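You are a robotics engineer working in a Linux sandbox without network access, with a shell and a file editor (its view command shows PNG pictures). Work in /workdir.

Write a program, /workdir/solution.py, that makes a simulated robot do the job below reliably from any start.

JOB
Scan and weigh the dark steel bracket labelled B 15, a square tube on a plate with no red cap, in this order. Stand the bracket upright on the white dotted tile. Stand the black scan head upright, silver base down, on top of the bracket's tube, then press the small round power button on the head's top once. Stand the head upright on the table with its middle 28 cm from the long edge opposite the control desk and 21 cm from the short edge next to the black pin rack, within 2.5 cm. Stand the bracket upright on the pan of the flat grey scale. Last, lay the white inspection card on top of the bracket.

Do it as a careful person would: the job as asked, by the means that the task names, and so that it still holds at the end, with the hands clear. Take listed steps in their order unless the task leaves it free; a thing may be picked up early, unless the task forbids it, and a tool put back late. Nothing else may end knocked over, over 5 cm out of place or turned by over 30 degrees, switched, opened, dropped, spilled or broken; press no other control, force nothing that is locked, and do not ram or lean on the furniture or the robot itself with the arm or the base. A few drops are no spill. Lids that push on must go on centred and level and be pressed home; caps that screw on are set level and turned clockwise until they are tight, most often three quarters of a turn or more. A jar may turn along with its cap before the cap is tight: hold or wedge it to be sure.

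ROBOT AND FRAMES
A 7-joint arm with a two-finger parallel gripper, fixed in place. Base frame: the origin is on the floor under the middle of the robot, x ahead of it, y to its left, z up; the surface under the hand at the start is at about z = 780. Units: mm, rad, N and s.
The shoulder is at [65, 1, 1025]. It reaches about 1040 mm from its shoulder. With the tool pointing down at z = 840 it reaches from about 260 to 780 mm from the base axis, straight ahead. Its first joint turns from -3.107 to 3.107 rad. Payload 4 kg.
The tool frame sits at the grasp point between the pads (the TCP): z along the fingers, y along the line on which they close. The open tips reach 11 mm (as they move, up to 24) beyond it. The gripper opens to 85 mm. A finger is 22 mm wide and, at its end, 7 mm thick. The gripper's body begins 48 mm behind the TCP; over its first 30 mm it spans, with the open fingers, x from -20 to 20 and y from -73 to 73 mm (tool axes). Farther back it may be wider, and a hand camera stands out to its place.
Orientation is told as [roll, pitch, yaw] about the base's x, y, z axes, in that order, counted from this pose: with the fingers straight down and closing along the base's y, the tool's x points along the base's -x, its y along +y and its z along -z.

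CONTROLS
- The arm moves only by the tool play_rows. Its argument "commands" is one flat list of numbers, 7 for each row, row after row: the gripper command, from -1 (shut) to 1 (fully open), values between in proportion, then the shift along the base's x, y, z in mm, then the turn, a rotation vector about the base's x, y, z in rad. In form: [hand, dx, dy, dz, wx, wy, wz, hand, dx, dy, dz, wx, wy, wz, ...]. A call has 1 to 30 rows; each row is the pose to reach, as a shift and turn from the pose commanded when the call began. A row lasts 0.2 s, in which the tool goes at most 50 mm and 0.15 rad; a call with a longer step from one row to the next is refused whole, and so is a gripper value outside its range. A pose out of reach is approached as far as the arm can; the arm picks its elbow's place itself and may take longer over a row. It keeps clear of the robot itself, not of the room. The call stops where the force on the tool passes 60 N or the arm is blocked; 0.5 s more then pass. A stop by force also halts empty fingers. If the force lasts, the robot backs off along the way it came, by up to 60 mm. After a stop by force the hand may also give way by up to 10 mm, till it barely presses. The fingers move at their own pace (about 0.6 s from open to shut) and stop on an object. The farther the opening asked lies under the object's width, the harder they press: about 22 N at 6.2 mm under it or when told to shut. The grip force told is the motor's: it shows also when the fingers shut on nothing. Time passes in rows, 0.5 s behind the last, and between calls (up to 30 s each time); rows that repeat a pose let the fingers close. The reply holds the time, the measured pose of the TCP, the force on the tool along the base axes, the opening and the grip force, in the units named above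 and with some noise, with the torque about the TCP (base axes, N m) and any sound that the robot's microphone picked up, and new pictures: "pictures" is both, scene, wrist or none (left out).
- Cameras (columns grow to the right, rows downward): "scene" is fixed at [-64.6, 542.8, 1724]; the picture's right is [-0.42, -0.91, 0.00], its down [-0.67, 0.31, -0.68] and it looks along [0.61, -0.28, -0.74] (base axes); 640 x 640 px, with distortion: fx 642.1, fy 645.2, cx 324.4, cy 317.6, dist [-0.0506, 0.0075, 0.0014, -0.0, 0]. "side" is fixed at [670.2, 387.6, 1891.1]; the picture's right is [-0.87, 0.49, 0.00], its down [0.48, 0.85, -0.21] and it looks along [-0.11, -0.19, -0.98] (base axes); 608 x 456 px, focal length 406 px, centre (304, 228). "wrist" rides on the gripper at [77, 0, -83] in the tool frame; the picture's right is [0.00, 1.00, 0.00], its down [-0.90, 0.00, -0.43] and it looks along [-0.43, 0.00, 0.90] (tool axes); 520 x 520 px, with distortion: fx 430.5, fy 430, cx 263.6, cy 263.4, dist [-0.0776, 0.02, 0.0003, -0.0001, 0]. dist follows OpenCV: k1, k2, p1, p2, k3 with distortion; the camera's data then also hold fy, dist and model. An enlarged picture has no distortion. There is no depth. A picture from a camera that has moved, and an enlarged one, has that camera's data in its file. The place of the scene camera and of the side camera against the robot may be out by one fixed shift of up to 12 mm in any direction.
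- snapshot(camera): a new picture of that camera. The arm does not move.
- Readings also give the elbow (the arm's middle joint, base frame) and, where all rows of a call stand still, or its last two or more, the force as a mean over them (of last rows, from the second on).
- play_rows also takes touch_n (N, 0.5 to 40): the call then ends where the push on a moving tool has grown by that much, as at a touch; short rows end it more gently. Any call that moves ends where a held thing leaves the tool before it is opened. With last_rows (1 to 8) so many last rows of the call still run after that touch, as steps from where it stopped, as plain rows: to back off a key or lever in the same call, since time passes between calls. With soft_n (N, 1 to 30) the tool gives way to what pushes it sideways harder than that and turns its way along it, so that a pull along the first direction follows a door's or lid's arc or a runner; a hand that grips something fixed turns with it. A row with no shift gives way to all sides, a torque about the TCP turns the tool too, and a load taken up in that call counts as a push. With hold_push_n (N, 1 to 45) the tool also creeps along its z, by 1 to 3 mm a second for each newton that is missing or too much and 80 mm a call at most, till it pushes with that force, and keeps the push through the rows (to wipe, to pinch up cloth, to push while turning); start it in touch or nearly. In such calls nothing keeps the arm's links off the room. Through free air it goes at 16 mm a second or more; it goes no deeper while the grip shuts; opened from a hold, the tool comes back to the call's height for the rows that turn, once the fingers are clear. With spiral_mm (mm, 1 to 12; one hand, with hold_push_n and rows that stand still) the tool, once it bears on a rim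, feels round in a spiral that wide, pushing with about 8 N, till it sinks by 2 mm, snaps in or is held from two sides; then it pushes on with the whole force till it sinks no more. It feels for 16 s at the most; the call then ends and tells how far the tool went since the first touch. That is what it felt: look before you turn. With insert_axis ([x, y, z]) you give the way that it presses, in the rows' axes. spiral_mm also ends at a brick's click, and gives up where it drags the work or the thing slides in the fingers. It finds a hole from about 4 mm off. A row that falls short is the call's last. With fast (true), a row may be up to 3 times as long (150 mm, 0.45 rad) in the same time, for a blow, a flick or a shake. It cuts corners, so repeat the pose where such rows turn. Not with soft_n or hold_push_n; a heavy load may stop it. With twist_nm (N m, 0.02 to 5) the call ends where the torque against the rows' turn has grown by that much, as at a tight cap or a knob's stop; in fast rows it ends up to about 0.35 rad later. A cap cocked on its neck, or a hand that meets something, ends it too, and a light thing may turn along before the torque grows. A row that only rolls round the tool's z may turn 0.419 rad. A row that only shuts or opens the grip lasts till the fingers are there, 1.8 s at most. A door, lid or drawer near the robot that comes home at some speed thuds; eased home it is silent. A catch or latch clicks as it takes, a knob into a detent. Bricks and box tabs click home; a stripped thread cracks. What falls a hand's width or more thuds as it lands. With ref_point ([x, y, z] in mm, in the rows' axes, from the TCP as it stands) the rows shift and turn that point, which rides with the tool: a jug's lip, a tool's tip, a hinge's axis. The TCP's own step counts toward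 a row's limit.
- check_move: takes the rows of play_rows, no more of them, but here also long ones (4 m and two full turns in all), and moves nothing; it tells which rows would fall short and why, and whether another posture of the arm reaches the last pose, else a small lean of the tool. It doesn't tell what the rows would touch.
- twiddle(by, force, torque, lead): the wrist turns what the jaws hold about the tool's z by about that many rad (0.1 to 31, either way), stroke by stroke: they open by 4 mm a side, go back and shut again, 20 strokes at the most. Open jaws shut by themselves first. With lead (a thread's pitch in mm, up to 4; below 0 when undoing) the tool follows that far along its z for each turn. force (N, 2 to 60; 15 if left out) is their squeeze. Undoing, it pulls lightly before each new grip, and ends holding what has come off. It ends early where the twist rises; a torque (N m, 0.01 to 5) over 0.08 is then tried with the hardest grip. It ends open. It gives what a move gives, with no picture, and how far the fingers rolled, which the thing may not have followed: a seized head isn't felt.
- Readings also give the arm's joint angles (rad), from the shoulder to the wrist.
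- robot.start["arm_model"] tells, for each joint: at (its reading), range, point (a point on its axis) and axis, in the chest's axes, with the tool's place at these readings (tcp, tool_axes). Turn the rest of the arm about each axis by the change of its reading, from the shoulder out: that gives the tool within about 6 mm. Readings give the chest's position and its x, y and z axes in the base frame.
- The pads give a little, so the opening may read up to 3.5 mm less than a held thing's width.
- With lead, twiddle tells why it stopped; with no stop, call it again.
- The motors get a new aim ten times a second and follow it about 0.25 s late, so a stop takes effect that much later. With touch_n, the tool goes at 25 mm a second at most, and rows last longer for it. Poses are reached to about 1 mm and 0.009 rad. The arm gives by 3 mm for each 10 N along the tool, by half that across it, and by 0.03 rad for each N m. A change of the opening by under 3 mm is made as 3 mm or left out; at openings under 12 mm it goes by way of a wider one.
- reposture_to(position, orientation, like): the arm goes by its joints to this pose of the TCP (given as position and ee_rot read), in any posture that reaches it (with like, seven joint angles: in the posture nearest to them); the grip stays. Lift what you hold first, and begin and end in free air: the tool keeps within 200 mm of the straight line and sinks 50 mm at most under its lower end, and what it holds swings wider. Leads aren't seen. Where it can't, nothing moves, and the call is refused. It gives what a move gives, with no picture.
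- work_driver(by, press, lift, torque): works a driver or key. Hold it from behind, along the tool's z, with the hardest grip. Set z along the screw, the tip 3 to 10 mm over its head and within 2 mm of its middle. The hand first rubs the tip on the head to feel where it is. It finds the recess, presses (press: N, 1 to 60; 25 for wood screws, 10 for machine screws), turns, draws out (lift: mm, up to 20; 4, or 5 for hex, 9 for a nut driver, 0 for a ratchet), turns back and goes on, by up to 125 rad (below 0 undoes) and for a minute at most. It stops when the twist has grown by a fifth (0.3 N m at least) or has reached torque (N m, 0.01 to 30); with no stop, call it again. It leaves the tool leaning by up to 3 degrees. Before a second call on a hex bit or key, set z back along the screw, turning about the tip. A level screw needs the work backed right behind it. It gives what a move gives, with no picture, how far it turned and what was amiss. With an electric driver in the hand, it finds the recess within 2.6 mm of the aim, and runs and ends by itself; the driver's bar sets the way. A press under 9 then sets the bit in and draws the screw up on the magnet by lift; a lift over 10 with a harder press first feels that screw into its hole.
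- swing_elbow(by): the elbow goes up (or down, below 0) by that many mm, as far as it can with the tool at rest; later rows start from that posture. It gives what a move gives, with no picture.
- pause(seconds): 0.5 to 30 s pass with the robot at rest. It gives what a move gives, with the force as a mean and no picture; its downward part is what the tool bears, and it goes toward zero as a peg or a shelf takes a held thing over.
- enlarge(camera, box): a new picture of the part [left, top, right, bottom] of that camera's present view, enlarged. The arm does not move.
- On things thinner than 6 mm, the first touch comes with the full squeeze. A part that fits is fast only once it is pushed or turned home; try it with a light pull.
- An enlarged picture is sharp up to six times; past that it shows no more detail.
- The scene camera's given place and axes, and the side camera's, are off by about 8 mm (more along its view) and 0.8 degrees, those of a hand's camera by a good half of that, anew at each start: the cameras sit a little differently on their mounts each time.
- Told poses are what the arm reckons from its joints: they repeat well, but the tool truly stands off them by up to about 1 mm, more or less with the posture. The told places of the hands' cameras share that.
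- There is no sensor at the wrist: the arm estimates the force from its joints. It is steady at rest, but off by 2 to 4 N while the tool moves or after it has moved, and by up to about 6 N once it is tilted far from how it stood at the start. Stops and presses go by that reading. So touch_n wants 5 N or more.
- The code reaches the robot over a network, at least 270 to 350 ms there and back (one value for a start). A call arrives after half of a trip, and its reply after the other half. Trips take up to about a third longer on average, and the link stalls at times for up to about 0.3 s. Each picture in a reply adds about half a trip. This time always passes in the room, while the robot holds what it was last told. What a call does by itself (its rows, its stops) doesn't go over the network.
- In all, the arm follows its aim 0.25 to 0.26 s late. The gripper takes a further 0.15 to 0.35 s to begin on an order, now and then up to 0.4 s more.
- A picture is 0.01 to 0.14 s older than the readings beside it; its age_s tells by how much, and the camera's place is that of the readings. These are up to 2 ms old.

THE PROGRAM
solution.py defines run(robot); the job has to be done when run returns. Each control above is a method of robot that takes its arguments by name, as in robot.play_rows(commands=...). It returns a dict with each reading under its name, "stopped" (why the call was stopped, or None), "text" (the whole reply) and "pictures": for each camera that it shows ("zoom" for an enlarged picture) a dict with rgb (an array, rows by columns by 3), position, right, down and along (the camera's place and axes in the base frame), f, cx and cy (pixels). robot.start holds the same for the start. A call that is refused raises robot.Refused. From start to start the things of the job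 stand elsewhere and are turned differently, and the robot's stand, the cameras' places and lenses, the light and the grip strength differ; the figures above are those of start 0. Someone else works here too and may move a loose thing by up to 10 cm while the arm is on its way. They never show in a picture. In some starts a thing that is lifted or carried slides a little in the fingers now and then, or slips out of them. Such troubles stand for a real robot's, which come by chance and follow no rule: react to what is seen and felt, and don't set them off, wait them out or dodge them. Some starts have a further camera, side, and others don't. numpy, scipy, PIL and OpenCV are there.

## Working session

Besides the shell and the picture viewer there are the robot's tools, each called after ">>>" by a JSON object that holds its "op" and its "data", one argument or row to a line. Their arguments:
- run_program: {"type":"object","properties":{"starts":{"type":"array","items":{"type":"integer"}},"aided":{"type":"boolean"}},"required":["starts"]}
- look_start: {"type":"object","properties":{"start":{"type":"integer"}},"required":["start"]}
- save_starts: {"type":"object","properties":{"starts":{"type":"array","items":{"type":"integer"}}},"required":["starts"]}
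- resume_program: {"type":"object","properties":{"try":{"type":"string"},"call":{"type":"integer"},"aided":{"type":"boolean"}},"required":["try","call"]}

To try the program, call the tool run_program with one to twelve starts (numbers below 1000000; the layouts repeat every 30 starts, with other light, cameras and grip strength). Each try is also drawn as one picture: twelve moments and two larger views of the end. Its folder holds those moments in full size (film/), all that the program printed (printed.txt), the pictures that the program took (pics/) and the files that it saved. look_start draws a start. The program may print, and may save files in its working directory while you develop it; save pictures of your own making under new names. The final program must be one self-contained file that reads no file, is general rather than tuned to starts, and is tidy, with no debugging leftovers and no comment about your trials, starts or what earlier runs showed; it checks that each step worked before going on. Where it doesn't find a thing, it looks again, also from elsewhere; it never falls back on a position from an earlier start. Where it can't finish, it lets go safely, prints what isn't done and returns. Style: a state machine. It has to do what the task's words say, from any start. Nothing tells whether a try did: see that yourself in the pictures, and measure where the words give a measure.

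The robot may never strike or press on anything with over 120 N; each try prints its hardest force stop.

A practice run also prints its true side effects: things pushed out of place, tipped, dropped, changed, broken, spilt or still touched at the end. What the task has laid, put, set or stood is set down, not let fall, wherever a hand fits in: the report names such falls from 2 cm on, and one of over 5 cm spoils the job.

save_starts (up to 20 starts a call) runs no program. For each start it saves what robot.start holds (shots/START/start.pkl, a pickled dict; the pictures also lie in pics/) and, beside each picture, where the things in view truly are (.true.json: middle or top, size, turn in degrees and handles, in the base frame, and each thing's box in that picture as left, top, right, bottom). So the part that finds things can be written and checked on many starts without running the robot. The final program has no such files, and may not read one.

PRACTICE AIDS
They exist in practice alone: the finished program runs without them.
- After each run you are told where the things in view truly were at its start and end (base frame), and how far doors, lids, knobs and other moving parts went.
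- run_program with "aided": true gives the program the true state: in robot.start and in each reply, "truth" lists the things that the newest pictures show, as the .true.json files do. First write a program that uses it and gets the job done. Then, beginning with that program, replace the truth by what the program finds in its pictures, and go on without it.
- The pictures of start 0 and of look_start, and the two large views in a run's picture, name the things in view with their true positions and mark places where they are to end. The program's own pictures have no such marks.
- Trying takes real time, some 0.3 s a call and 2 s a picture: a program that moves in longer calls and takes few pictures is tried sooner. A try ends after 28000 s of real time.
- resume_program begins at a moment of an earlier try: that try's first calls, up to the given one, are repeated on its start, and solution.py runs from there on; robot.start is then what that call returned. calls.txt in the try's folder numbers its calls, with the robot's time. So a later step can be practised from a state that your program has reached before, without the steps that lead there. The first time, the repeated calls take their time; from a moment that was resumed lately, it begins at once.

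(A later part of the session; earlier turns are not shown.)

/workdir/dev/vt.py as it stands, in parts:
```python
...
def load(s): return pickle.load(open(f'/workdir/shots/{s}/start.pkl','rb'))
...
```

```bash
cd /workdir; ls; ls src dev; cat src/00_head.py src/10_vision.py src/20_things.py
```

```text
dev
pics
runs
shots
solution.py
src
start0
v
dev:
cam0.py
he0.npy
kin0.py
lib0.py
lib1.py
mk.py
mont.py
sheet.py
t1.py
t2.py
t3.py
t4.py
t5.py
vt.py

src:
00_head.py
10_vision.py
20_things.py
"""Scan and weigh bracket B 15.

The job runs as a state machine (class Job).  Things are found by matching edge models of
their shapes to the camera pictures; moves are chosen among many candidates by simulating the
arm.  Units are mm, rad and N in the robot's base frame.  Poses are 4 x 4 matrices.
"""
import itertools
import math

import cv2
import numpy as np
from scipy.optimize import least_squares
from scipy.spatial.transform import Rotation

X, Y, Z = np.eye(3)
DEG = math.pi / 180


class Trouble(Exception):
    """A step did not work as planned; the state machine decides what comes next."""


# ------------------------------------------------------------------------------ geometry

def shift(*xyz):
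    pose = np.eye(4)
    pose[:3, 3] = np.hstack(xyz)
    return pose


def turn(axis, angle=1.0):
    pose = np.eye(4)
    pose[:3, :3] = cv2.Rodrigues(np.asarray(axis, float) * angle)[0]
    return pose


def stand(x, y, z, yaw):
    """The pose of an upright thing with the middle of its foot at x, y, z."""
    return shift(x, y, z) @ turn(Z, yaw)


def place_of(pose):
    return pose[..., :3, 3]


def yaw_of(pose):
    return math.atan2(pose[1, 0], pose[0, 0])


def wrap(angle, period=2 * math.pi):
    return (angle + period / 2) % period - period / 2


def apply(pose, points):
    return np.asarray(points, float) @ pose[:3, :3].T + pose[:3, 3]


def apart(a, b):
    """The level distance between the places of two poses."""
    return math.hypot(a[0, 3] - b[0, 3], a[1, 3] - b[1, 3])


def unit(v):
    return v / (np.linalg.norm(v, axis=-1, keepdims=True) + 1e-12)


def turn_between(a, b):
    """The rotation vector, in base axes, that turns pose a into pose b."""
    return Rotation.from_matrix(b[:3, :3] @ a[:3, :3].T).as_rotvec()


def blend(a, b, parts):
    """Poses on the straight way from a to b, at the given parts of the way."""
    parts = np.asarray(parts, float)[:, None]
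    poses = np.tile(np.eye(4), (len(parts), 1, 1))
    poses[:, :3, :3] = Rotation.from_rotvec(parts * turn_between(a, b)).as_matrix() @ a[:3, :3]
    poses[:, :3, 3] = place_of(a) + parts * (place_of(b) - place_of(a))
    return poses


# -------------------------------------------------------------------------------- pictures

class View:
    """An undistorted picture and its camera.  `mount` corrects the camera's told pose."""

    def __init__(self, picture, mount=np.eye(4)):
        self.f, self.centre = picture["f"], np.array([picture["cx"], picture["cy"]])
        self.rgb = np.ascontiguousarray(picture["rgb"])
        if "dist" in picture:
            lens = np.array([[self.f, 0, self.centre[0]], [0, self.f, self.centre[1]], [0, 0, 1]])
            told = lens.copy()
            told[1, 1] = picture.get("fy", self.f)
            self.rgb = cv2.undistort(self.rgb, told, np.array(picture["dist"], float), None, lens)
        axes = np.array([picture["right"], picture["down"], picture["along"]], float).T
        self.told = shift(picture["position"])
        self.told[:3, :3] = Rotation.from_matrix(axes).as_matrix()
        self.pose = self.told @ mount
        self.grey = cv2.cvtColor(self.rgb, cv2.COLOR_RGB2GRAY).astype(np.float32)
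        self.clear = np.zeros(self.grey.shape, np.uint8)
        self.clear[3:-3, 3:-3] = 1
        self._slopes = {}

    def project(self, points):
        local = (points - place_of(self.pose)) @ self.pose[:3, :3]
        return self.f * local[..., :2] / np.maximum(local[..., 2:], 1.0) + self.centre

    def mm_per_pixel(self, point):
        return np.linalg.norm(point - place_of(self.pose)) / self.f

    def cover(self, points):
        """Marks the part of the picture that these points enclose as hidden."""
        hull = cv2.convexHull(np.clip(self.project(points), -4000, 4000).astype(np.int32))
        cv2.fillConvexPoly(self.clear, hull, 0)

    def shows(self, points):
        return sample(self.clear, self.project(points), cv2.INTER_NEAREST) > 0

    def slopes(self, blur):
        """The gradient of the log brightness, scaled to read an edge's contrast."""
        blur = 1.25 ** round(math.log(max(blur, 0.8), 1.25))
        if blur not in self._slopes:
            smooth = cv2.GaussianBlur(np.log(self.grey + 15), (0, 0), blur)
            gain = math.sqrt(2 * math.pi * (blur ** 2 + 1)) / 8
            self._slopes[blur] = np.dstack([cv2.Sobel(smooth, -1, 1, 0), cv2.Sobel(smooth, -1, 0, 1)]) * gain
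        return self._slopes[blur]


def sample(image, pixels, how=cv2.INTER_LINEAR):
    grid = np.asarray(pixels, np.float32)
    if grid.ndim == 2:
        return cv2.remap(image, grid[None], None, how)[0]
    return cv2.remap(image, grid, None, how)


class Shape:
    """A thing's edges as short samples in its own frame, and the solids that may hide them."""

    def __init__(self, name, size, least):
        self.name, self.size, self.least = name, np.array(size, float), least
        self.solids, self._rows = [], []

    def line(self, a, b, faces, outward, tone=0, weight=1.0, fine=False):
        """An edge between two faces.  tone: +1 if it is lighter within, -1 if darker, else 0."""
        a, b = np.array(a, float), np.array(b, float)
        count = max(1, round(np.linalg.norm(b - a) / 7))
        for part in (np.arange(count) + 0.5) / count:
            self._rows.append(np.hstack([a + part * (b - a), unit(b - a), *faces, outward, tone, weight, fine]))

    def patch(self, middle, half_a, half_b, corner=0.0, **style):
        """A rectangle on the face that looks along half_a x half_b."""
        face = unit(np.cross(half_a, half_b))
        for out, along in ((half_a, half_b), (-half_a, half_b), (half_b, half_a), (-half_b, half_a)):
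            along = along - corner * unit(along)
            self.line(middle + out - along, middle + out + along, (face, face), unit(out), **style)

    def disc(self, middle, radius, count, **style):
        for angle in np.arange(count) * 2 * math.pi / count:
            out, along = turn(Z, angle)[:3, :2].T
            self.line(middle + radius * out - along, middle + radius * out + along, (Z, Z), out, **style)

    def block(self, low, high, corner=0.0, **style):
        low, high = np.array(low, float), np.array(high, float)
        self.solids.append((low + 1, high - 1))
        middle, half = (low + high) / 2, np.diag(high - low) / 2
        for axis, side_a, side_b in itertools.product(range(3), (-1, 1), (-1, 1)):
            a, b = side_a * half[axis - 1], side_b * half[axis - 2]
            along = half[axis] - (corner * unit(half[axis]) if axis < 2 else 0)
            if axis < 2 or corner < 6:
                self.line(middle + a + b - along, middle + a + b + along, (unit(a), unit(b)),
                          unit(a) + unit(b), **style)

    def finish(self):
        rows = np.array(self._rows)
        self.points, self.along, self.face_a, self.face_b, self.outward = np.split(rows[:, :15], 5, axis=1)
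        self.tone, self.weight, self.fine = rows[:, 15], rows[:, 16], rows[:, 17] > 0
        return self

    def edges(self, pose, view, fine=True):
        """The samples that face the view: own points, outward picture normals, tones, weights."""
        sight = apply(np.linalg.inv(pose), place_of(view.pose)) - self.points
        front_a = np.sum(unit(sight) * self.face_a, 1) > 0.05
        front_b = np.sum(unit(sight) * self.face_b, 1) > 0.05
        crease = front_a & front_b & np.any(self.face_a != self.face_b, 1)
        seen = (front_a | front_b) & (fine | ~self.fine)
        sight = np.where(np.abs(sight) < 1e-6, 1e-6, sight)
        for low, high in self.solids:
            near, far = (low - self.points) / sight, (high - self.points) / sight
            seen &= np.maximum(np.minimum(near, far).max(1), 0) > np.maximum(near, far).min(1)
        points = self.points[seen]
        pixels, ahead, outside = view.project(
            apply(pose, [points, points + self.along[seen], points + self.outward[seen]]))
        normals = unit(ahead - pixels)[:, ::-1] * [1, -1]
        normals *= np.where(np.sum(normals * (outside - pixels), 1) < 0, -1, 1)[:, None]
        return points, normals, (self.tone * ~crease)[seen], (self.weight * np.where(crease, 0.25, 1))[seen]


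def agreement(view, pixels, normals, tones, weights, blur):
    """How well the picture has the expected edges at these pixels, from 0 to 1."""
    slopes = sample(view.slopes(blur), pixels)
    across = slopes[..., 0] * normals[:, 0] + slopes[..., 1] * normals[:, 1]
    match = across ** 2 / (slopes[..., 0] ** 2 + slopes[..., 1] ** 2 + 0.07 ** 2)
    match = match ** 2 * (across * tones <= 0)
    match[sample(view.clear, pixels, cv2.INTER_NEAREST) == 0] = 0.2
    return match @ weights / weights.sum()


def score(shape, pose, view):
    points, normals, tones, weights = shape.edges(pose, view)
    pixels = view.project(apply(pose, points))
    blur = 0.7 / view.mm_per_pixel(place_of(pose))
    return float(agreement(view, pixels, normals, tones, weights, blur))


def snap(shape, pose, view, reach):
    """Pairs the shape's samples with the picture's edges up to `reach` mm from them."""
    points, normals, tones, weights = shape.edges(pose, view, fine=reach < 4)
    pixels = view.project(apply(pose, points))
    span = max(reach / view.mm_per_pixel(place_of(pose)), 1.5)
    steps = np.linspace(-span, span, 25)
    slopes = sample(view.slopes(span / 5), pixels[:, None] + steps[:, None] * normals[:, None])
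    across = np.sum(slopes * normals[:, None], 2)
    strength = np.where(tones[:, None] == 0, np.abs(across), -tones[:, None] * across)
    peaks = np.zeros(strength.shape, bool)
    peaks[:, 1:-1] = (strength[:, 1:-1] >= strength[:, :-2]) & (strength[:, 1:-1] > strength[:, 2:])
    merit = peaks * np.clip(strength, 0, 0.5) * (1 - 0.6 * (steps / span) ** 2)
    best = merit.argmax(1)
    weights = weights * np.minimum(merit.max(1) / 0.2, 1) * view.shows(apply(pose, points))
    good = weights > 0.1
    targets = pixels + steps[best][:, None] * normals
    return points[good], targets[good], normals[good], weights[good]


def misfit(pairs, pose, view):
    points, targets, normals, _ = pairs
    return np.sum((view.project(apply(pose, points)) - targets) * normals, 1)


def nudged(pose, dx, dy, dyaw):
    return shift(dx, dy, 0) @ pose @ turn(Z, dyaw)


def refine(shape, pose, view):
    """Slides and turns an upright pose until the shape's edges lie on the picture's."""
    for reach in (9, 6, 3.5, 2.5, 2):
        pairs = snap(shape, pose, view, reach)
        if len(pairs[0]) < 10:
            break
        for _ in range(3):
            errors = misfit(pairs, pose, view)
            rates = np.array([misfit(pairs, nudged(pose, *step), view) - errors
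                              for step in np.diag([1, 1, 0.02])]).T
            usual = max(reach / 3 / view.mm_per_pixel(place_of(pose)), 0.5)
            weighted = rates.T * pairs[3] / (1 + (errors / usual) ** 2)
            step = np.linalg.solve(weighted @ rates + 0.05 * np.eye(3), -weighted @ errors)
            pose = nudged(pose, *step * [1, 1, 0.02])
    return pose


def search(shape, view, height, low, high, step=7.0, rest=np.eye(4)):
    """The best pose, with its score, of a shape that stands at `height` within a level box."""
    block = np.stack(np.meshgrid(*[np.arange(-12, 12) * step] * 2), -1).reshape(-1, 2)
    yaws = np.linspace(0, 2 * math.pi, math.ceil(2.4 * max(shape.size[:2]) / step), endpoint=False)
    counts = np.ceil((np.array(high) - low) / (24 * step))
    middles = [(a + b) / 2 + (np.arange(n) - (n - 1) / 2) * 24 * step for a, b, n in zip(low, high, counts)]
    guesses = []
    for x, y in itertools.product(*middles):
        offsets = block[np.all((block + [x, y] >= low) & (block + [x, y] <= high), 1)]
        offsets = np.c_[offsets, np.zeros(len(offsets))]
        offsets = offsets[view.shows(offsets + [x, y, height + shape.size[2] / 2])] if len(offsets) else offsets
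        if not len(offsets):
            continue
        blur = 0.5 * step / view.mm_per_pixel(np.array([x, y, height]))
        moved = (offsets @ view.pose[:3, :3]).astype(np.float32)[:, None]
        for yaw in yaws:
            pose = stand(x, y, height, yaw)
            points, normals, tones, weights = (a[::2].astype(np.float32) for a in shape.edges(pose, view, False))
            local = moved + apply(np.linalg.inv(view.pose) @ pose, points).astype(np.float32)
            pixels = local[..., :2] * (np.float32(view.f) / local[..., 2:]) + view.centre.astype(np.float32)
            scores = agreement(view, pixels, normals, tones, weights, blur)
            guesses.append((scores.max(), shift(offsets[scores.argmax()]) @ pose))
    tried = []
    for _, pose in sorted(guesses, key=lambda guess: -guess[0]):
        if all(apart(pose, other) > 15 or abs(wrap(yaw_of(pose) - yaw_of(other))) > 0.3 for other in tried):
            tried.append(pose)
        if len(tried) == 14:
            break
    found = [refine(shape, pose, view) for pose in tried]
    return max(((pose, score(shape, pose, view)) for pose in found), key=lambda hit: hit[1], default=(None, 0.0))


# ------------------------------------------------------------------------ the job's things

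TUBE = np.array([-8.75, 0, 70])         # middle of the tube's rim, in the bracket's frame
BUTTON = np.array([48.5, 19, 144])      # top of the power button, in the head's frame
LAMPS = np.array([[3.5, 26, 143], [3.5, 17, 143]])
PAN = np.array([0, 18, 18])             # middle of the pan, in the scale's frame
HEAD_SPOT = np.array([280.0, 210.0])    # from the table's long and short edge


def bracket_shape():
    shape = Shape("bracket", (108, 88, 70), 0.45)
    shape.block((-38.5, -27.5, 8), (21, 27.5, 70), tone=-1, weight=0.7)
    shape.patch(TUBE, 28.5 * X, 26.3 * Y, fine=True, weight=0.5)
    shape.patch(3 * Z, 54 * X, 44 * Y, corner=8)
    shape.patch(np.array([-8.75, -27.5, 43]), 22 * X, 10 * Z, tone=1, weight=0.5, fine=True)
    return shape.finish()


def head_shape():
    shape = Shape("scan head", (163, 108, 197), 0.45)
    shape.block((-73, -35.5, 68), (73, 35.5, 141), corner=5, tone=-1)
    shape.block((-69, -22.5, 142), (-7, 22.5, 175), corner=5, tone=-1, weight=0.3)
    shape.block((-17, -4.5, 182), (8, 4.5, 196), weight=0.7, fine=True)
    shape.solids.append((np.array([-50, -4.5, 178]), np.array([8, 4.5, 181])))
    shape.patch(55 * Z, 80 * X, 52 * Y, weight=0.5)
    shape.patch(np.array([-39.5, 0, 176]), 23 * X, 15.5 * Y, tone=1, weight=1.5)
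    shape.patch(np.array([40, -13, 142]), 28 * X, 11 * Y, tone=-1, fine=True)
    shape.patch(np.array([29.5, -35.6, 106.5]), 22.5 * X, 14.5 * Z, tone=1, weight=1.5)
    return shape.finish()


def tile_shape():
    shape = Shape("tile", (100, 100, 16), 0.5)
    shape.patch(16 * Z, 50 * X, 50 * Y, tone=1)
    for column, row in itertools.product(range(-3, 4), range(6)):
        shape.disc(np.array([12 * column, 12 * row - 21, 16]), 2.3, 4, tone=-1, weight=0.5, fine=True)
    return shape.finish()


def scale_shape():
    shape = Shape("scale", (170, 220, 18), 0.4)
    shape.patch(17 * Z, 85 * X, 110 * Y, corner=20)
    shape.patch(np.array([0, -86, 18]), 30 * X, 12 * Y, weight=1.5)
    shape.disc(np.array([55, -86, 19]), 9, 8, tone=-1, weight=2.5)
    return shape.finish()


def card_shape():
    shape = Shape("card", (127, 76, 1.5), 0.5)
    shape.patch(1.5 * Z, 63.5 * X, 38 * Y, tone=1)
    return shape.finish()


BRACKET, HEAD, TILE, SCALE, CARD = bracket_shape(), head_shape(), tile_shape(), scale_shape(), card_shape()
```

```bash
cd /workdir; cat dev/vt.py dev/mk.py dev/lib1.py; cat solution.py | tail -120
```

```text
import sys,pickle,json,time; sys.path.insert(0,'/workdir/dev')
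from mk import source
exec(source('20'))
np.set_printoptions(precision=2,suppress=True,linewidth=200)
cv2.setNumThreads(1)
NAMES={'welded bracket':BRACKET,'black scan head':HEAD,'calibration tile':TILE,'parts scale pan':SCALE,'index card':CARD}
def truth(s):
    t={}
    for c in ['scene','wrist','side']:
        for x in json.load(open(f'/workdir/shots/{s}/pics/000_{c}.true.json'))['things']:
            if x['name'] in NAMES:
                c=x.get('centre',x.get('top')); sh=NAMES[x['name']]
                t[sh]=stand(c[0],c[1]+(18 if sh is SCALE else 0),780,x['yaw']*DEG)
    return t
def load(s): return pickle.load(open(f'/workdir/shots/{s}/start.pkl','rb'))
def pic(f):
    d=json.load(open(f[:-4]+'.json')); d['rgb']=cv2.imread(f)[:,:,::-1].copy(); return d
def draw(im,shape,pose,view,col=(0,0,255),k=1):
    p,n,t,w=shape.edges(pose,view)
    for (u,v) in view.project(apply(pose,p)): cv2.circle(im,(int((u+.5)*k),int((v+.5)*k)),1,col,-1)
def one(a):
    s,cam=a
    v=View(load(s)['pictures'][cam]); out=f'{s:3d}'; t0=time.time()
    for sh,T in sorted(truth(s).items(),key=lambda x:x[0].name):
        if cam=='wrist':
            if not v.shows(apply(T,[[0,0,sh.size[2]/2]]))[0]: continue
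            p,sc=search(sh,v,780,place_of(T)[:2]-130,place_of(T)[:2]+130)
        else: p,sc=search(sh,v,780,[180,-500],[950,850],step=9)
        e=apart(p,T); dy=wrap(yaw_of(p)-yaw_of(T),math.pi if sh is CARD else 2*math.pi)/DEG
        out+=f" | {sh.name[:5]} {sc:.2f} {e:3.0f} {dy:4.0f}{'*' if e>45 or abs(dy)>8 else ' '}"
    return out+f' {time.time()-t0:.0f}s'
if __name__=='__main__':
    from multiprocessing import Pool
    with Pool(2) as P:
        for o in P.imap(one,[(s,sys.argv[1]) for s in range(int(sys.argv[2]),int(sys.argv[3]))]): print(o,flush=True)
import glob
def source(upto='99'):
    return ''.join(open(f).read() for f in sorted(glob.glob('/workdir/src/*.py')) if f.split('/')[-1][:2]<=upto)
import numpy as np, cv2, math, time, pickle
from scipy.spatial.transform import Rotation as Rot
np.set_printoptions(precision=3,suppress=True,linewidth=200)
R0 = np.diag([-1.0, 1.0, -1.0])
def rot_of(ee): return Rot.from_euler('xyz', ee).as_matrix() @ R0
def ee_of(R): return Rot.from_matrix(R @ R0).as_euler('xyz')
def rodr(a,t):
    K=np.array([[0,-a[2],a[1]],[a[2],0,-a[0]],[-a[1],a[0],0]])
    return np.eye(3)+math.sin(t)*K+(1-math.cos(t))*K@K
def Rz(a): return rodr([0,0,1],a)
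def Ry(a): return rodr([0,1,0],a)
def Rx(a): return rodr([1,0,0],a)
def logR(R): return cv2.Rodrigues(R)[0].ravel() if np.trace(R)>-0.9 and np.trace(R)<2.99 else Rot.from_matrix(R).as_rotvec()
D=math.radians
class Kin:
    def __init__(s,st):
        m=st['arm_model']; C=np.array(st['chest axes']).T; c=np.array(st['chest position'])
        s.at=np.array(m['at']); s.rng=np.array(m['range'])
        s.pt=np.array(m['point'])@C.T+c; s.ax=np.array(m['axis'])@C.T; s.ax/=np.linalg.norm(s.ax,axis=1)[:,None]
        s.tcp=C@np.array(m['tcp'])+c; s.R=Rot.from_matrix(C@np.array(m['tool_axes']).T).as_matrix()
    def fk(s,q):
        R=np.eye(3); t=np.zeros(3); P=[];A=[]
        for i in range(7):
            P.append(R@s.pt[i]+t); A.append(R@s.ax[i])
            Ri=rodr(s.ax[i],q[i]-s.at[i]); t=t+R@(s.pt[i]-Ri@s.pt[i]); R=R@Ri
        return R@s.tcp+t,R@s.R,np.array(P),np.array(A)
    def ik(s,p,R,q,n=40):
        q=np.array(q,float)
        for _ in range(n):
            pp,RR,P,A=s.fk(q); e=np.r_[(p-pp)/300,logR(R@RR.T)]
            if np.abs(e).max()<1e-3: return q,True
            J=np.vstack([np.cross(A,pp-P).T/300,A.T])
            dq=J.T@np.linalg.solve(J@J.T+1e-3*np.eye(6),e)
            q=np.clip(q+dq*min(1,0.4/np.abs(dq).max()),s.rng[:,0],s.rng[:,1])
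        return q,False
    def canon(s,p,R):
        w=p-309.5*R[:,2]-[60,0,1024.8]; d=np.linalg.norm(w); az=math.atan2(w[1],w[0])
        c=np.clip((d*d-420.8**2-314.3**2)/(2*420.8*314.3),-1,1); q4=math.acos(c)
        q2=math.atan2(math.hypot(w[0],w[1]),w[2])-math.atan2(314.3*math.sin(q4),420.8+314.3*c)
        M=(Rz(az)@Ry(q2+q4)).T@R@Rz(math.pi)
        a,b,c=Rot.from_matrix(M).as_euler('ZYZ')
        if abs(a)>math.pi/2: a,b,c=a-math.copysign(math.pi,a),-b,c-math.copysign(math.pi,c)
        return np.array([az,q2,0,q4,-a,b,-c])
CAMP=np.array([77.,0,-83]); CAMR=np.array([[0,1,0],[-0.903,0,-0.43],[-0.43,0,0.903]]).T
class Arm:
    def __init__(s, robot):
        s.r=robot; s.last=robot.start
        s.kin=Kin(robot.start) if 'arm_model' in robot.start else Kin(pickle.load(open('/workdir/shots/0/start.pkl','rb')))
        s.sync(); s.g=1.0 if s.last['opening']>80 else -1.0
    def sync(s):
        s.p=np.array(s.last['position'],float); s.R=rot_of(s.last['ee_rot'])
    def show(s,tag=''):
        L=s.last
        print(tag,'t',L['time_s'],'err',(np.array(L['position'])-s.p).round(1),'pos',L['position'],'rot',np.degrees(L['ee_rot']).round(1),'F',L['wrist_force'],'T',L['ft_torque'],'op',L['opening'],L['finger_force'],'q',np.round(L['joint angles'],2),'stop',(L['stopped'] or '')[:60],L.get('mean force',''))
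    def jump(s,p,R,like=None):
        p=np.array(p,float)
        q=s.kin.canon(p,R) if like is None else like
        s.last=s.r.reposture_to(position=[float(x) for x in p],orientation=[float(x) for x in ee_of(R)],like=[float(x) for x in np.clip(q,-3.05,3.05)])
        s.p,s.R=p,R; s.show('jump')
    def go(s,p=None,R=None,g=None,step=40,turn=0.12,hold=0,log=True,**kw):
        p=s.p if p is None else np.array(p,float); R=s.R if R is None else R
        if g is not None: s.g=g
        while True:
            d=p-s.p; w=Rot.from_matrix(R@s.R.T).as_rotvec()
            n=max(1,int(math.ceil(max(np.linalg.norm(d)/step,np.linalg.norm(w)/turn))))
            m=min(n,30-hold); rows=[]
            for i in list(range(1,m+1))+[m]*hold: rows+=[s.g,*(d*i/n),*(w*i/n)]
            L=s.last=s.r.play_rows(commands=[float(x) for x in rows],**kw)
            s.p=s.p+d*m/n; s.R=Rot.from_rotvec(w*m/n).as_matrix()@s.R
            if log: s.show()
            extra=[l for l in L['text'].split('\n') if l.split(':')[0] not in ('time_s','position','ee_rot','wrist_force','ft_torque','opening','finger_force','joint angles','elbow','chest position','chest axes','joints allow a turn about the tool\'s z of')]
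            extra=[e for e in extra if not e.startswith('mean force') and not e.startswith('stopped in')]
            if extra: print('   TEXT',extra)
            if L['stopped'] or np.linalg.norm(np.array(L['position'])-s.p)>8:
                s.sync(); return L
            if m==n: return L
    def by(s,d,**kw): return s.go(s.p+np.array(d,float),**kw)
def view(target,dist,yaw,lean):
    """tool pose with the camera axis through target; lean>0 turns the view toward the camera side"""
    R=Rz(yaw)@Ry(lean)@R0
    return np.array(target,float)-dist*(R@CAMR[:,2])-R@CAMP,R
def tool(z,y):
    z=np.array(z,float); y=np.array(y,float); return np.c_[np.cross(y,z),y,z]
def tru(L,*names):
    for t in L.get('truth',[]):
        if any(n in t['name'] for n in names): print('      TRUE',t['name'],t.get('centre'),t.get('yaw'),t.get('tilt'),t.get('foot_top_z'),t.get('now'))
def zoom(robot,cam,P,half):
    q=(np.array(P,float)-cam['position']); z=q@cam['along']
    u=cam['cx']+cam['f']*(q@cam['right'])/z; v=cam['cy']+cam['f']*(q@cam['down'])/z; h=cam['f']*half/z
    H,W=cam['rgb'].shape[:2]
    return robot.enlarge(camera='scene',box=[int(max(0,u-h)),int(max(0,v-h)),int(min(W,u+h)),int(min(H,v+h))])
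def weigh(a,tag=''):
    a.last=a.r.pause(seconds=1.0); a.show('pause '+tag); return a.last
def get(L,name):
    for t in L.get('truth',[]):
        if t['name']==name: return t
def press_pose(xy,yaw,lean,tip=20):
    R=Rz(yaw+math.pi)@Ry(lean)@R0
    low=R@np.array([-11 if lean>0 else 0,0,tip])
    return np.array([xy[0],xy[1],781.5])-low,R
        return R@s.tcp+t,R@s.R,np.array(P),np.array(A)
    def ik(s,p,R,q,n=40):
        q=np.array(q,float)
        for _ in range(n):
            pp,RR,P,A=s.fk(q); e=np.r_[(p-pp)/300,logR(R@RR.T)]
            if np.abs(e).max()<1e-3: return q,True
            J=np.vstack([np.cross(A,pp-P).T/300,A.T])
            dq=J.T@np.linalg.solve(J@J.T+1e-3*np.eye(6),e)
            q=np.clip(q+dq*min(1,0.4/np.abs(dq).max()),s.rng[:,0],s.rng[:,1])
        return q,False
    def canon(s,p,R):
        w=p-309.5*R[:,2]-[60,0,1024.8]; d=np.linalg.norm(w); az=math.atan2(w[1],w[0])
        c=np.clip((d*d-420.8**2-314.3**2)/(2*420.8*314.3),-1,1); q4=math.acos(c)
        q2=math.atan2(math.hypot(w[0],w[1]),w[2])-math.atan2(314.3*math.sin(q4),420.8+314.3*c)
        M=(Rz(az)@Ry(q2+q4)).T@R@Rz(math.pi)
        a,b,c=Rot.from_matrix(M).as_euler('ZYZ')
        if abs(a)>math.pi/2: a,b,c=a-math.copysign(math.pi,a),-b,c-math.copysign(math.pi,c)
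        return np.array([az,q2,0,q4,-a,b,-c])
CAMP=np.array([77.,0,-83]); CAMR=np.array([[0,1,0],[-0.903,0,-0.43],[-0.43,0,0.903]]).T
class Arm:
    def __init__(s, robot):
        s.r=robot; s.last=robot.start
        s.kin=Kin(robot.start) if 'arm_model' in robot.start else Kin(pickle.load(open('/workdir/shots/0/start.pkl','rb')))
        s.sync(); s.g=1.0 if s.last['opening']>80 else -1.0
    def sync(s):
        s.p=np.array(s.last['position'],float); s.R=rot_of(s.last['ee_rot'])
    def show(s,tag=''):
        L=s.last
        print(tag,'t',L['time_s'],'err',(np.array(L['position'])-s.p).round(1),'pos',L['position'],'rot',np.degrees(L['ee_rot']).round(1),'F',L['wrist_force'],'T',L['ft_torque'],'op',L['opening'],L['finger_force'],'q',np.round(L['joint angles'],2),'stop',(L['stopped'] or '')[:60],L.get('mean force',''))
    def jump(s,p,R,like=None):
        p=np.array(p,float)
        q=s.kin.canon(p,R) if like is None else like
        s.last=s.r.reposture_to(position=[float(x) for x in p],orientation=[float(x) for x in ee_of(R)],like=[float(x) for x in np.clip(q,-3.05,3.05)])
        s.p,s.R=p,R; s.show('jump')
    def go(s,p=None,R=None,g=None,step=40,turn=0.12,hold=0,log=True,**kw):
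        p=s.p if p is None else np.array(p,float); R=s.R if R is None else R
        if g is not None: s.g=g
        while True:
            d=p-s.p; w=Rot.from_matrix(R@s.R.T).as_rotvec()
            n=max(1,int(math.ceil(max(np.linalg.norm(d)/step,np.linalg.norm(w)/turn))))
            m=min(n,30-hold); rows=[]
            for i in list(range(1,m+1))+[m]*hold: rows+=[s.g,*(d*i/n),*(w*i/n)]
            L=s.last=s.r.play_rows(commands=[float(x) for x in rows],**kw)
            s.p=s.p+d*m/n; s.R=Rot.from_rotvec(w*m/n).as_matrix()@s.R
            if log: s.show()
            extra=[l for l in L['text'].split('\n') if l.split(':')[0] not in ('time_s','position','ee_rot','wrist_force','ft_torque','opening','finger_force','joint angles','elbow','chest position','chest axes','joints allow a turn about the tool\'s z of')]
            extra=[e for e in extra if not e.startswith('mean force') and not e.startswith('stopped in')]
            if extra: print('   TEXT',extra)
            if L['stopped'] or np.linalg.norm(np.array(L['position'])-s.p)>8:
                s.sync(); return L
            if m==n: return L
    def by(s,d,**kw): return s.go(s.p+np.array(d,float),**kw)
def view(target,dist,yaw,lean):
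    """tool pose with the camera axis through target; lean>0 turns the view toward the camera side"""
    R=Rz(yaw)@Ry(lean)@R0
    return np.array(target,float)-dist*(R@CAMR[:,2])-R@CAMP,R
def tool(z,y):
    z=np.array(z,float); y=np.array(y,float); return np.c_[np.cross(y,z),y,z]
def tru(L,*names):
    for t in L.get('truth',[]):
        if any(n in t['name'] for n in names): print('      TRUE',t['name'],t.get('centre'),t.get('yaw'),t.get('tilt'),t.get('foot_top_z'),t.get('now'))
def zoom(robot,cam,P,half):
    q=(np.array(P,float)-cam['position']); z=q@cam['along']
    u=cam['cx']+cam['f']*(q@cam['right'])/z; v=cam['cy']+cam['f']*(q@cam['down'])/z; h=cam['f']*half/z
    H,W=cam['rgb'].shape[:2]
    return robot.enlarge(camera='scene',box=[int(max(0,u-h)),int(max(0,v-h)),int(min(W,u+h)),int(min(H,v+h))])
def weigh(a,tag=''):
    a.last=a.r.pause(seconds=1.0); a.show('pause '+tag); return a.last
def get(L,name):
    for t in L.get('truth',[]):
        if t['name']==name: return t
def press_pose(xy,yaw,lean,tip=20):
    R=Rz(yaw+math.pi)@Ry(lean)@R0
    low=R@np.array([-11 if lean>0 else 0,0,tip])
    return np.array([xy[0],xy[1],781.5])-low,R
def run(robot):
    a=Arm(robot); sc=robot.start['pictures']['scene']
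    T={t['name']:t for t in robot.start['truth']}
    C=np.array(T['index card']['centre']); cy=D(T['index card']['yaw'])
    az=math.atan2(C[1],C[0]-60)
    p,R=press_pose(C,az,D(22)); print(p,R)
    a.jump(p+[-50,-50,150],R)
    L=a.go(p+[0,0,60],g=0.1,hold=2,pictures='wrist')
    t=get(L,'index card'); C=np.array(t['centre']); cy=D(t['yaw']); print(t)
    p,R=press_pose(C,az,D(22))
    a.go(p+[0,0,12],hold=2)
    a.by([0,0,-30],step=3,touch_n=6)
    dz=a.p[2]-p[2]; print('dz',dz)
    a.go(hold=3,hold_push_n=8); weigh(a); a.sync()
    tru(zoom(robot,sc,a.p,120),'card')
    dyaw=D(30)+math.pi-cy; dyaw=(dyaw+math.pi/2)%math.pi-math.pi/2
    p,R=press_pose([480,630],az,D(22))
    a.go([p[0],p[1],a.p[2]],R,step=10,hold_push_n=8); weigh(a)
    tru(zoom(robot,sc,a.p,120),'card')
    p,R=press_pose([340,660],az+dyaw,D(22))
    a.go([p[0],p[1],a.p[2]],R,step=10,turn=0.08,hold_push_n=8); weigh(a)
    tru(zoom(robot,sc,a.p,120),'card')
    L=a.by([0,0,60],step=20,hold=2,pictures='wrist'); a.sync()
    t=get(L,'index card'); C=np.array(t['centre']); cy=D(t['yaw']); print(t)
    ax=Rz(cy)[:,0]; ax*=np.sign(ax[0])
    p,R=press_pose(C+ax*30,math.atan2(ax[1],ax[0]),D(5))
    a.go(p+[0,0,40],R,hold=2)
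    a.go(p+[0,0,12],R,hold=2)
    a.by([0,0,-30],step=3,touch_n=6)
    a.go(hold=3,hold_push_n=8)
    a.by([220+14-C[0],0,0],step=8,hold_push_n=8); weigh(a)
    L=a.by([0,0,100],step=20,hold=2,pictures='wrist'); a.sync()
    t=get(L,'index card'); C=np.array(t['centre']); cy=D(t['yaw']); print(t)
    ax=Rz(cy)[:,0]; ax*=np.sign(ax[0])
    zt=Rz(D(45))[:,0]
    R=tool(zt,[0,0,1]); p=C-ax*50-zt*14
    print('R',R,a.kin.canon(p,R))
    a.jump(p-zt*60+[0,0,150],R)
    a.go(p-zt*60,g=-0.3,hold=2,pictures='both')
    L=a.go(p,step=5,touch_n=6,pictures='wrist')
    tru(zoom(robot,sc,a.p,120),'card')
    a.go(g=-1,hold=4,pictures='wrist'); weigh(a)
    tru(zoom(robot,sc,a.p,120),'card')
    a.by([0,0,30],step=10,hold=2,pictures='wrist')
    tru(zoom(robot,sc,a.p,120),'card')
```

View /workdir/start0/pics/000_scene.png

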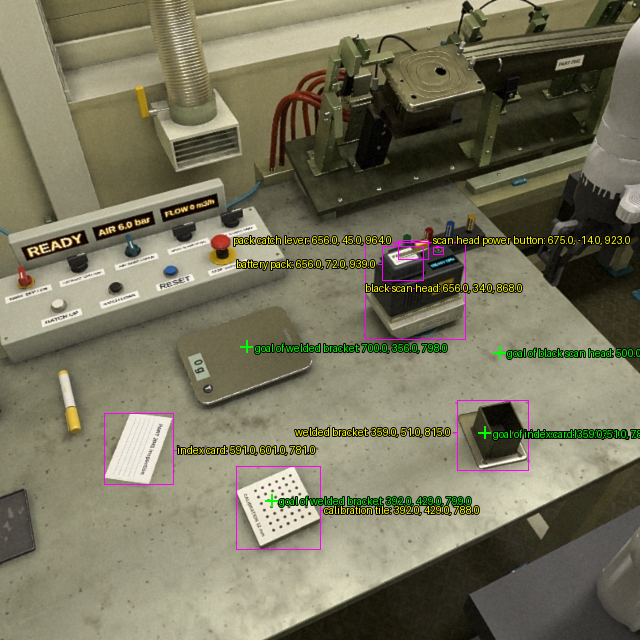

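```bash
cd /workdir; export OMP_NUM_THREADS=1 OPENBLAS_NUM_THREADS=1; time python3 dev/vt.py wrist 0 30; python3 -c "
import json
d=json.load(open('shots/0/pics/000_scene.true.json'))
for t in d['things']: print(t)
"
```

```text
  0 | brack 0.61   1    1  | scan  0.62   3    4  1s
  1 | brack 0.64   8   -5  | scale 0.56   6   -1  | scan  0.32   7  178* | tile 0.93   5   -0  1s
  2 | brack 0.74  11    0  | scale 0.56  10   -0  | scan  0.64   3    0  | tile 0.86   9    0  1s
  3 | brack 0.81   9    0  | scale 0.44  13   -0  | scan  0.67   8   -0  | tile 0.68  11   -0  1s
  4 | brack 0.55   2    3  | scale 0.36 108   40* | scan  0.66   9    1  1s
  5 | brack 0.66  12   -3  | card 0.93   8    0  | scale 0.49  10   -1  | scan  0.89  10   -1  | tile 0.77   8    0  1s
  6 | brack 0.83   3   -0  | scale 0.50   4    0  | scan  0.65   1   -1  | tile 0.89   4   -0  1s
  7 | brack 0.71   3    0  | card 0.93   4   -0  | scale 0.76   4   -0  | scan  0.37   6  179* | tile 0.94   4    0  1s
  8 | brack 0.45  11    1  | card 0.96   9    1  | scale 0.61  10   -1  | tile 0.85   7    0  1s
  9 | scale 0.63   1   -1  | scan  0.39   3   -1  | tile 0.92   1    0  1s
 10 | brack 0.63   5   -2  | scale 0.39   4   -0  | scan  0.84   5   -1  | tile 0.82   6    0  1s
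 11 | brack 0.76   6    1  | scale 0.36  11   -0  | scan  0.79   2   -2  | tile 0.73   4   -0  1s
 12 | brack 0.84   3    1  | tile 0.88   3    0  0s
 13 | brack 0.74   9    1  | card 0.96   9    0  | scale 0.63  12   -1  | tile 0.86  10   -0  1s
 14 | scale 0.54   2   -1  | scan  0.42   7   -0  | tile 0.80   3   -0  1s
 15 | brack 0.70   3    4  | card 0.41 119   12* | scale 0.63   3   -0  | tile 0.95   1    1  1s
 16 | brack 0.68   6   -0  | scan  0.53   4    0  1s
 17 | brack 0.76   5    1  | scale 0.77   4    0  | scan  0.59   3   -1  | tile 0.94   5    0  1s
 18 | brack 0.87   5   -0  | scan  0.54   2   -0  1s
 19 | brack 0.51   7    3  0s
 20 | brack 0.65   2   -2  | scale 0.68   3   -0  | scan  0.31   3    2  | tile 0.73   4   -0  1s
 21 | brack 0.65   7    0  | scale 0.42 124  176* | scan  0.62   7    2  | tile 0.90   8   -1  1s
 22 | brack 0.80   3   -1  | scale 0.37 176   99* | scan  0.81   3   -0  | tile 0.92   2   -0  1s
 23 | card 0.41  96   27* | scale 0.72   4    0  | scan  0.38   2 -179* | tile 0.95   5   -0  1s
 24 | card 0.97   8   -0  | scale 0.69  13   -0  | scan  0.34  14  179* | tile 0.94   6    0  1s
 25 | scan  0.55   7   -2  0s
 26 | brack 0.68   4   -0  | card 0.96   2    0  | scale 0.34  38 -180* | tile 0.56   1   -0  1s
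 27 | brack 0.73   6    3  | scan  0.40  11    1  0s
 28 | brack 0.60   4   -4  | card 0.40  63    4* | tile 0.94   1   -0  0s
 29 | scan  0.63  10   -1  0s
{'name': 'welded bracket', 'centre': [359.0, 51.0, 815.0], 'size': [108.0, 88.0, 70.0], 'yaw': -12.0, 'tilt': 0, 'foot_top_z': [780.0, 850.0], 'box': [457, 400, 528, 470]}
{'name': 'calibration tile', 'centre': [392.0, 429.0, 788.0], 'size': [100.0, 100.0, 16.0], 'yaw': -178.0, 'tilt': 0, 'foot_top_z': [780.0, 796.0], 'box': [236, 466, 320, 549]}
{'name': 'black scan head', 'centre': [656.0, 34.0, 868.0], 'size': [163.0, 108.0, 177.0], 'yaw': -90.0, 'tilt': 0, 'foot_top_z': [780.0, 957.0], 'box': [365, 242, 465, 339]}
{'name': 'scan head power button', 'centre': [675.0, -14.0, 923.0], 'handles': [[675.0, -14.0, 924.0]], 'moves': 'slides', 'axis': [0.0, 0.0, -1.0], 'now': -0.0, 'shut_open': [0.0, 2.0], 'box': [433, 247, 443, 254]}
{'name': 'welding table top', 'top': [665.0, 390.0, 780.0], 'size': [360.0, 1280.0], 'yaw': 180.0}
{'name': 'parts scale pan', 'top': [700.0, 356.0, 798.0], 'size': [146.0, 140.0], 'yaw': 180.0}
{'name': 'index card', 'centre': [591.0, 601.0, 781.0], 'size': [127.0, 76.0, 2.0], 'yaw': 147.0, 'tilt': 0, 'foot_top_z': [780.0, 782.0], 'box': [104, 413, 173, 484]}
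{'name': 'pack catch lever', 'centre': [656.0, 45.0, 964.0], 'handles': [[656.0, 36.0, 969.0]], 'moves': 'turns', 'axis': [0.0, 0.0, 1.0], 'pivot': [656.0, 33.0, 959.0], 'now': 0.0, 'shut_open': [0.0, 90.0], 'box': [398, 240, 428, 259]}
{'name': 'battery pack', 'centre': [656.0, 72.0, 939.0], 'size': [65.0, 46.0, 34.0], 'yaw': -90.0, 'tilt': 0, 'foot_top_z': [922.0, 956.0], 'box': [382, 246, 423, 280]}
real	0m11.189s
user	0m21.257s
sys	0m0.147s
```

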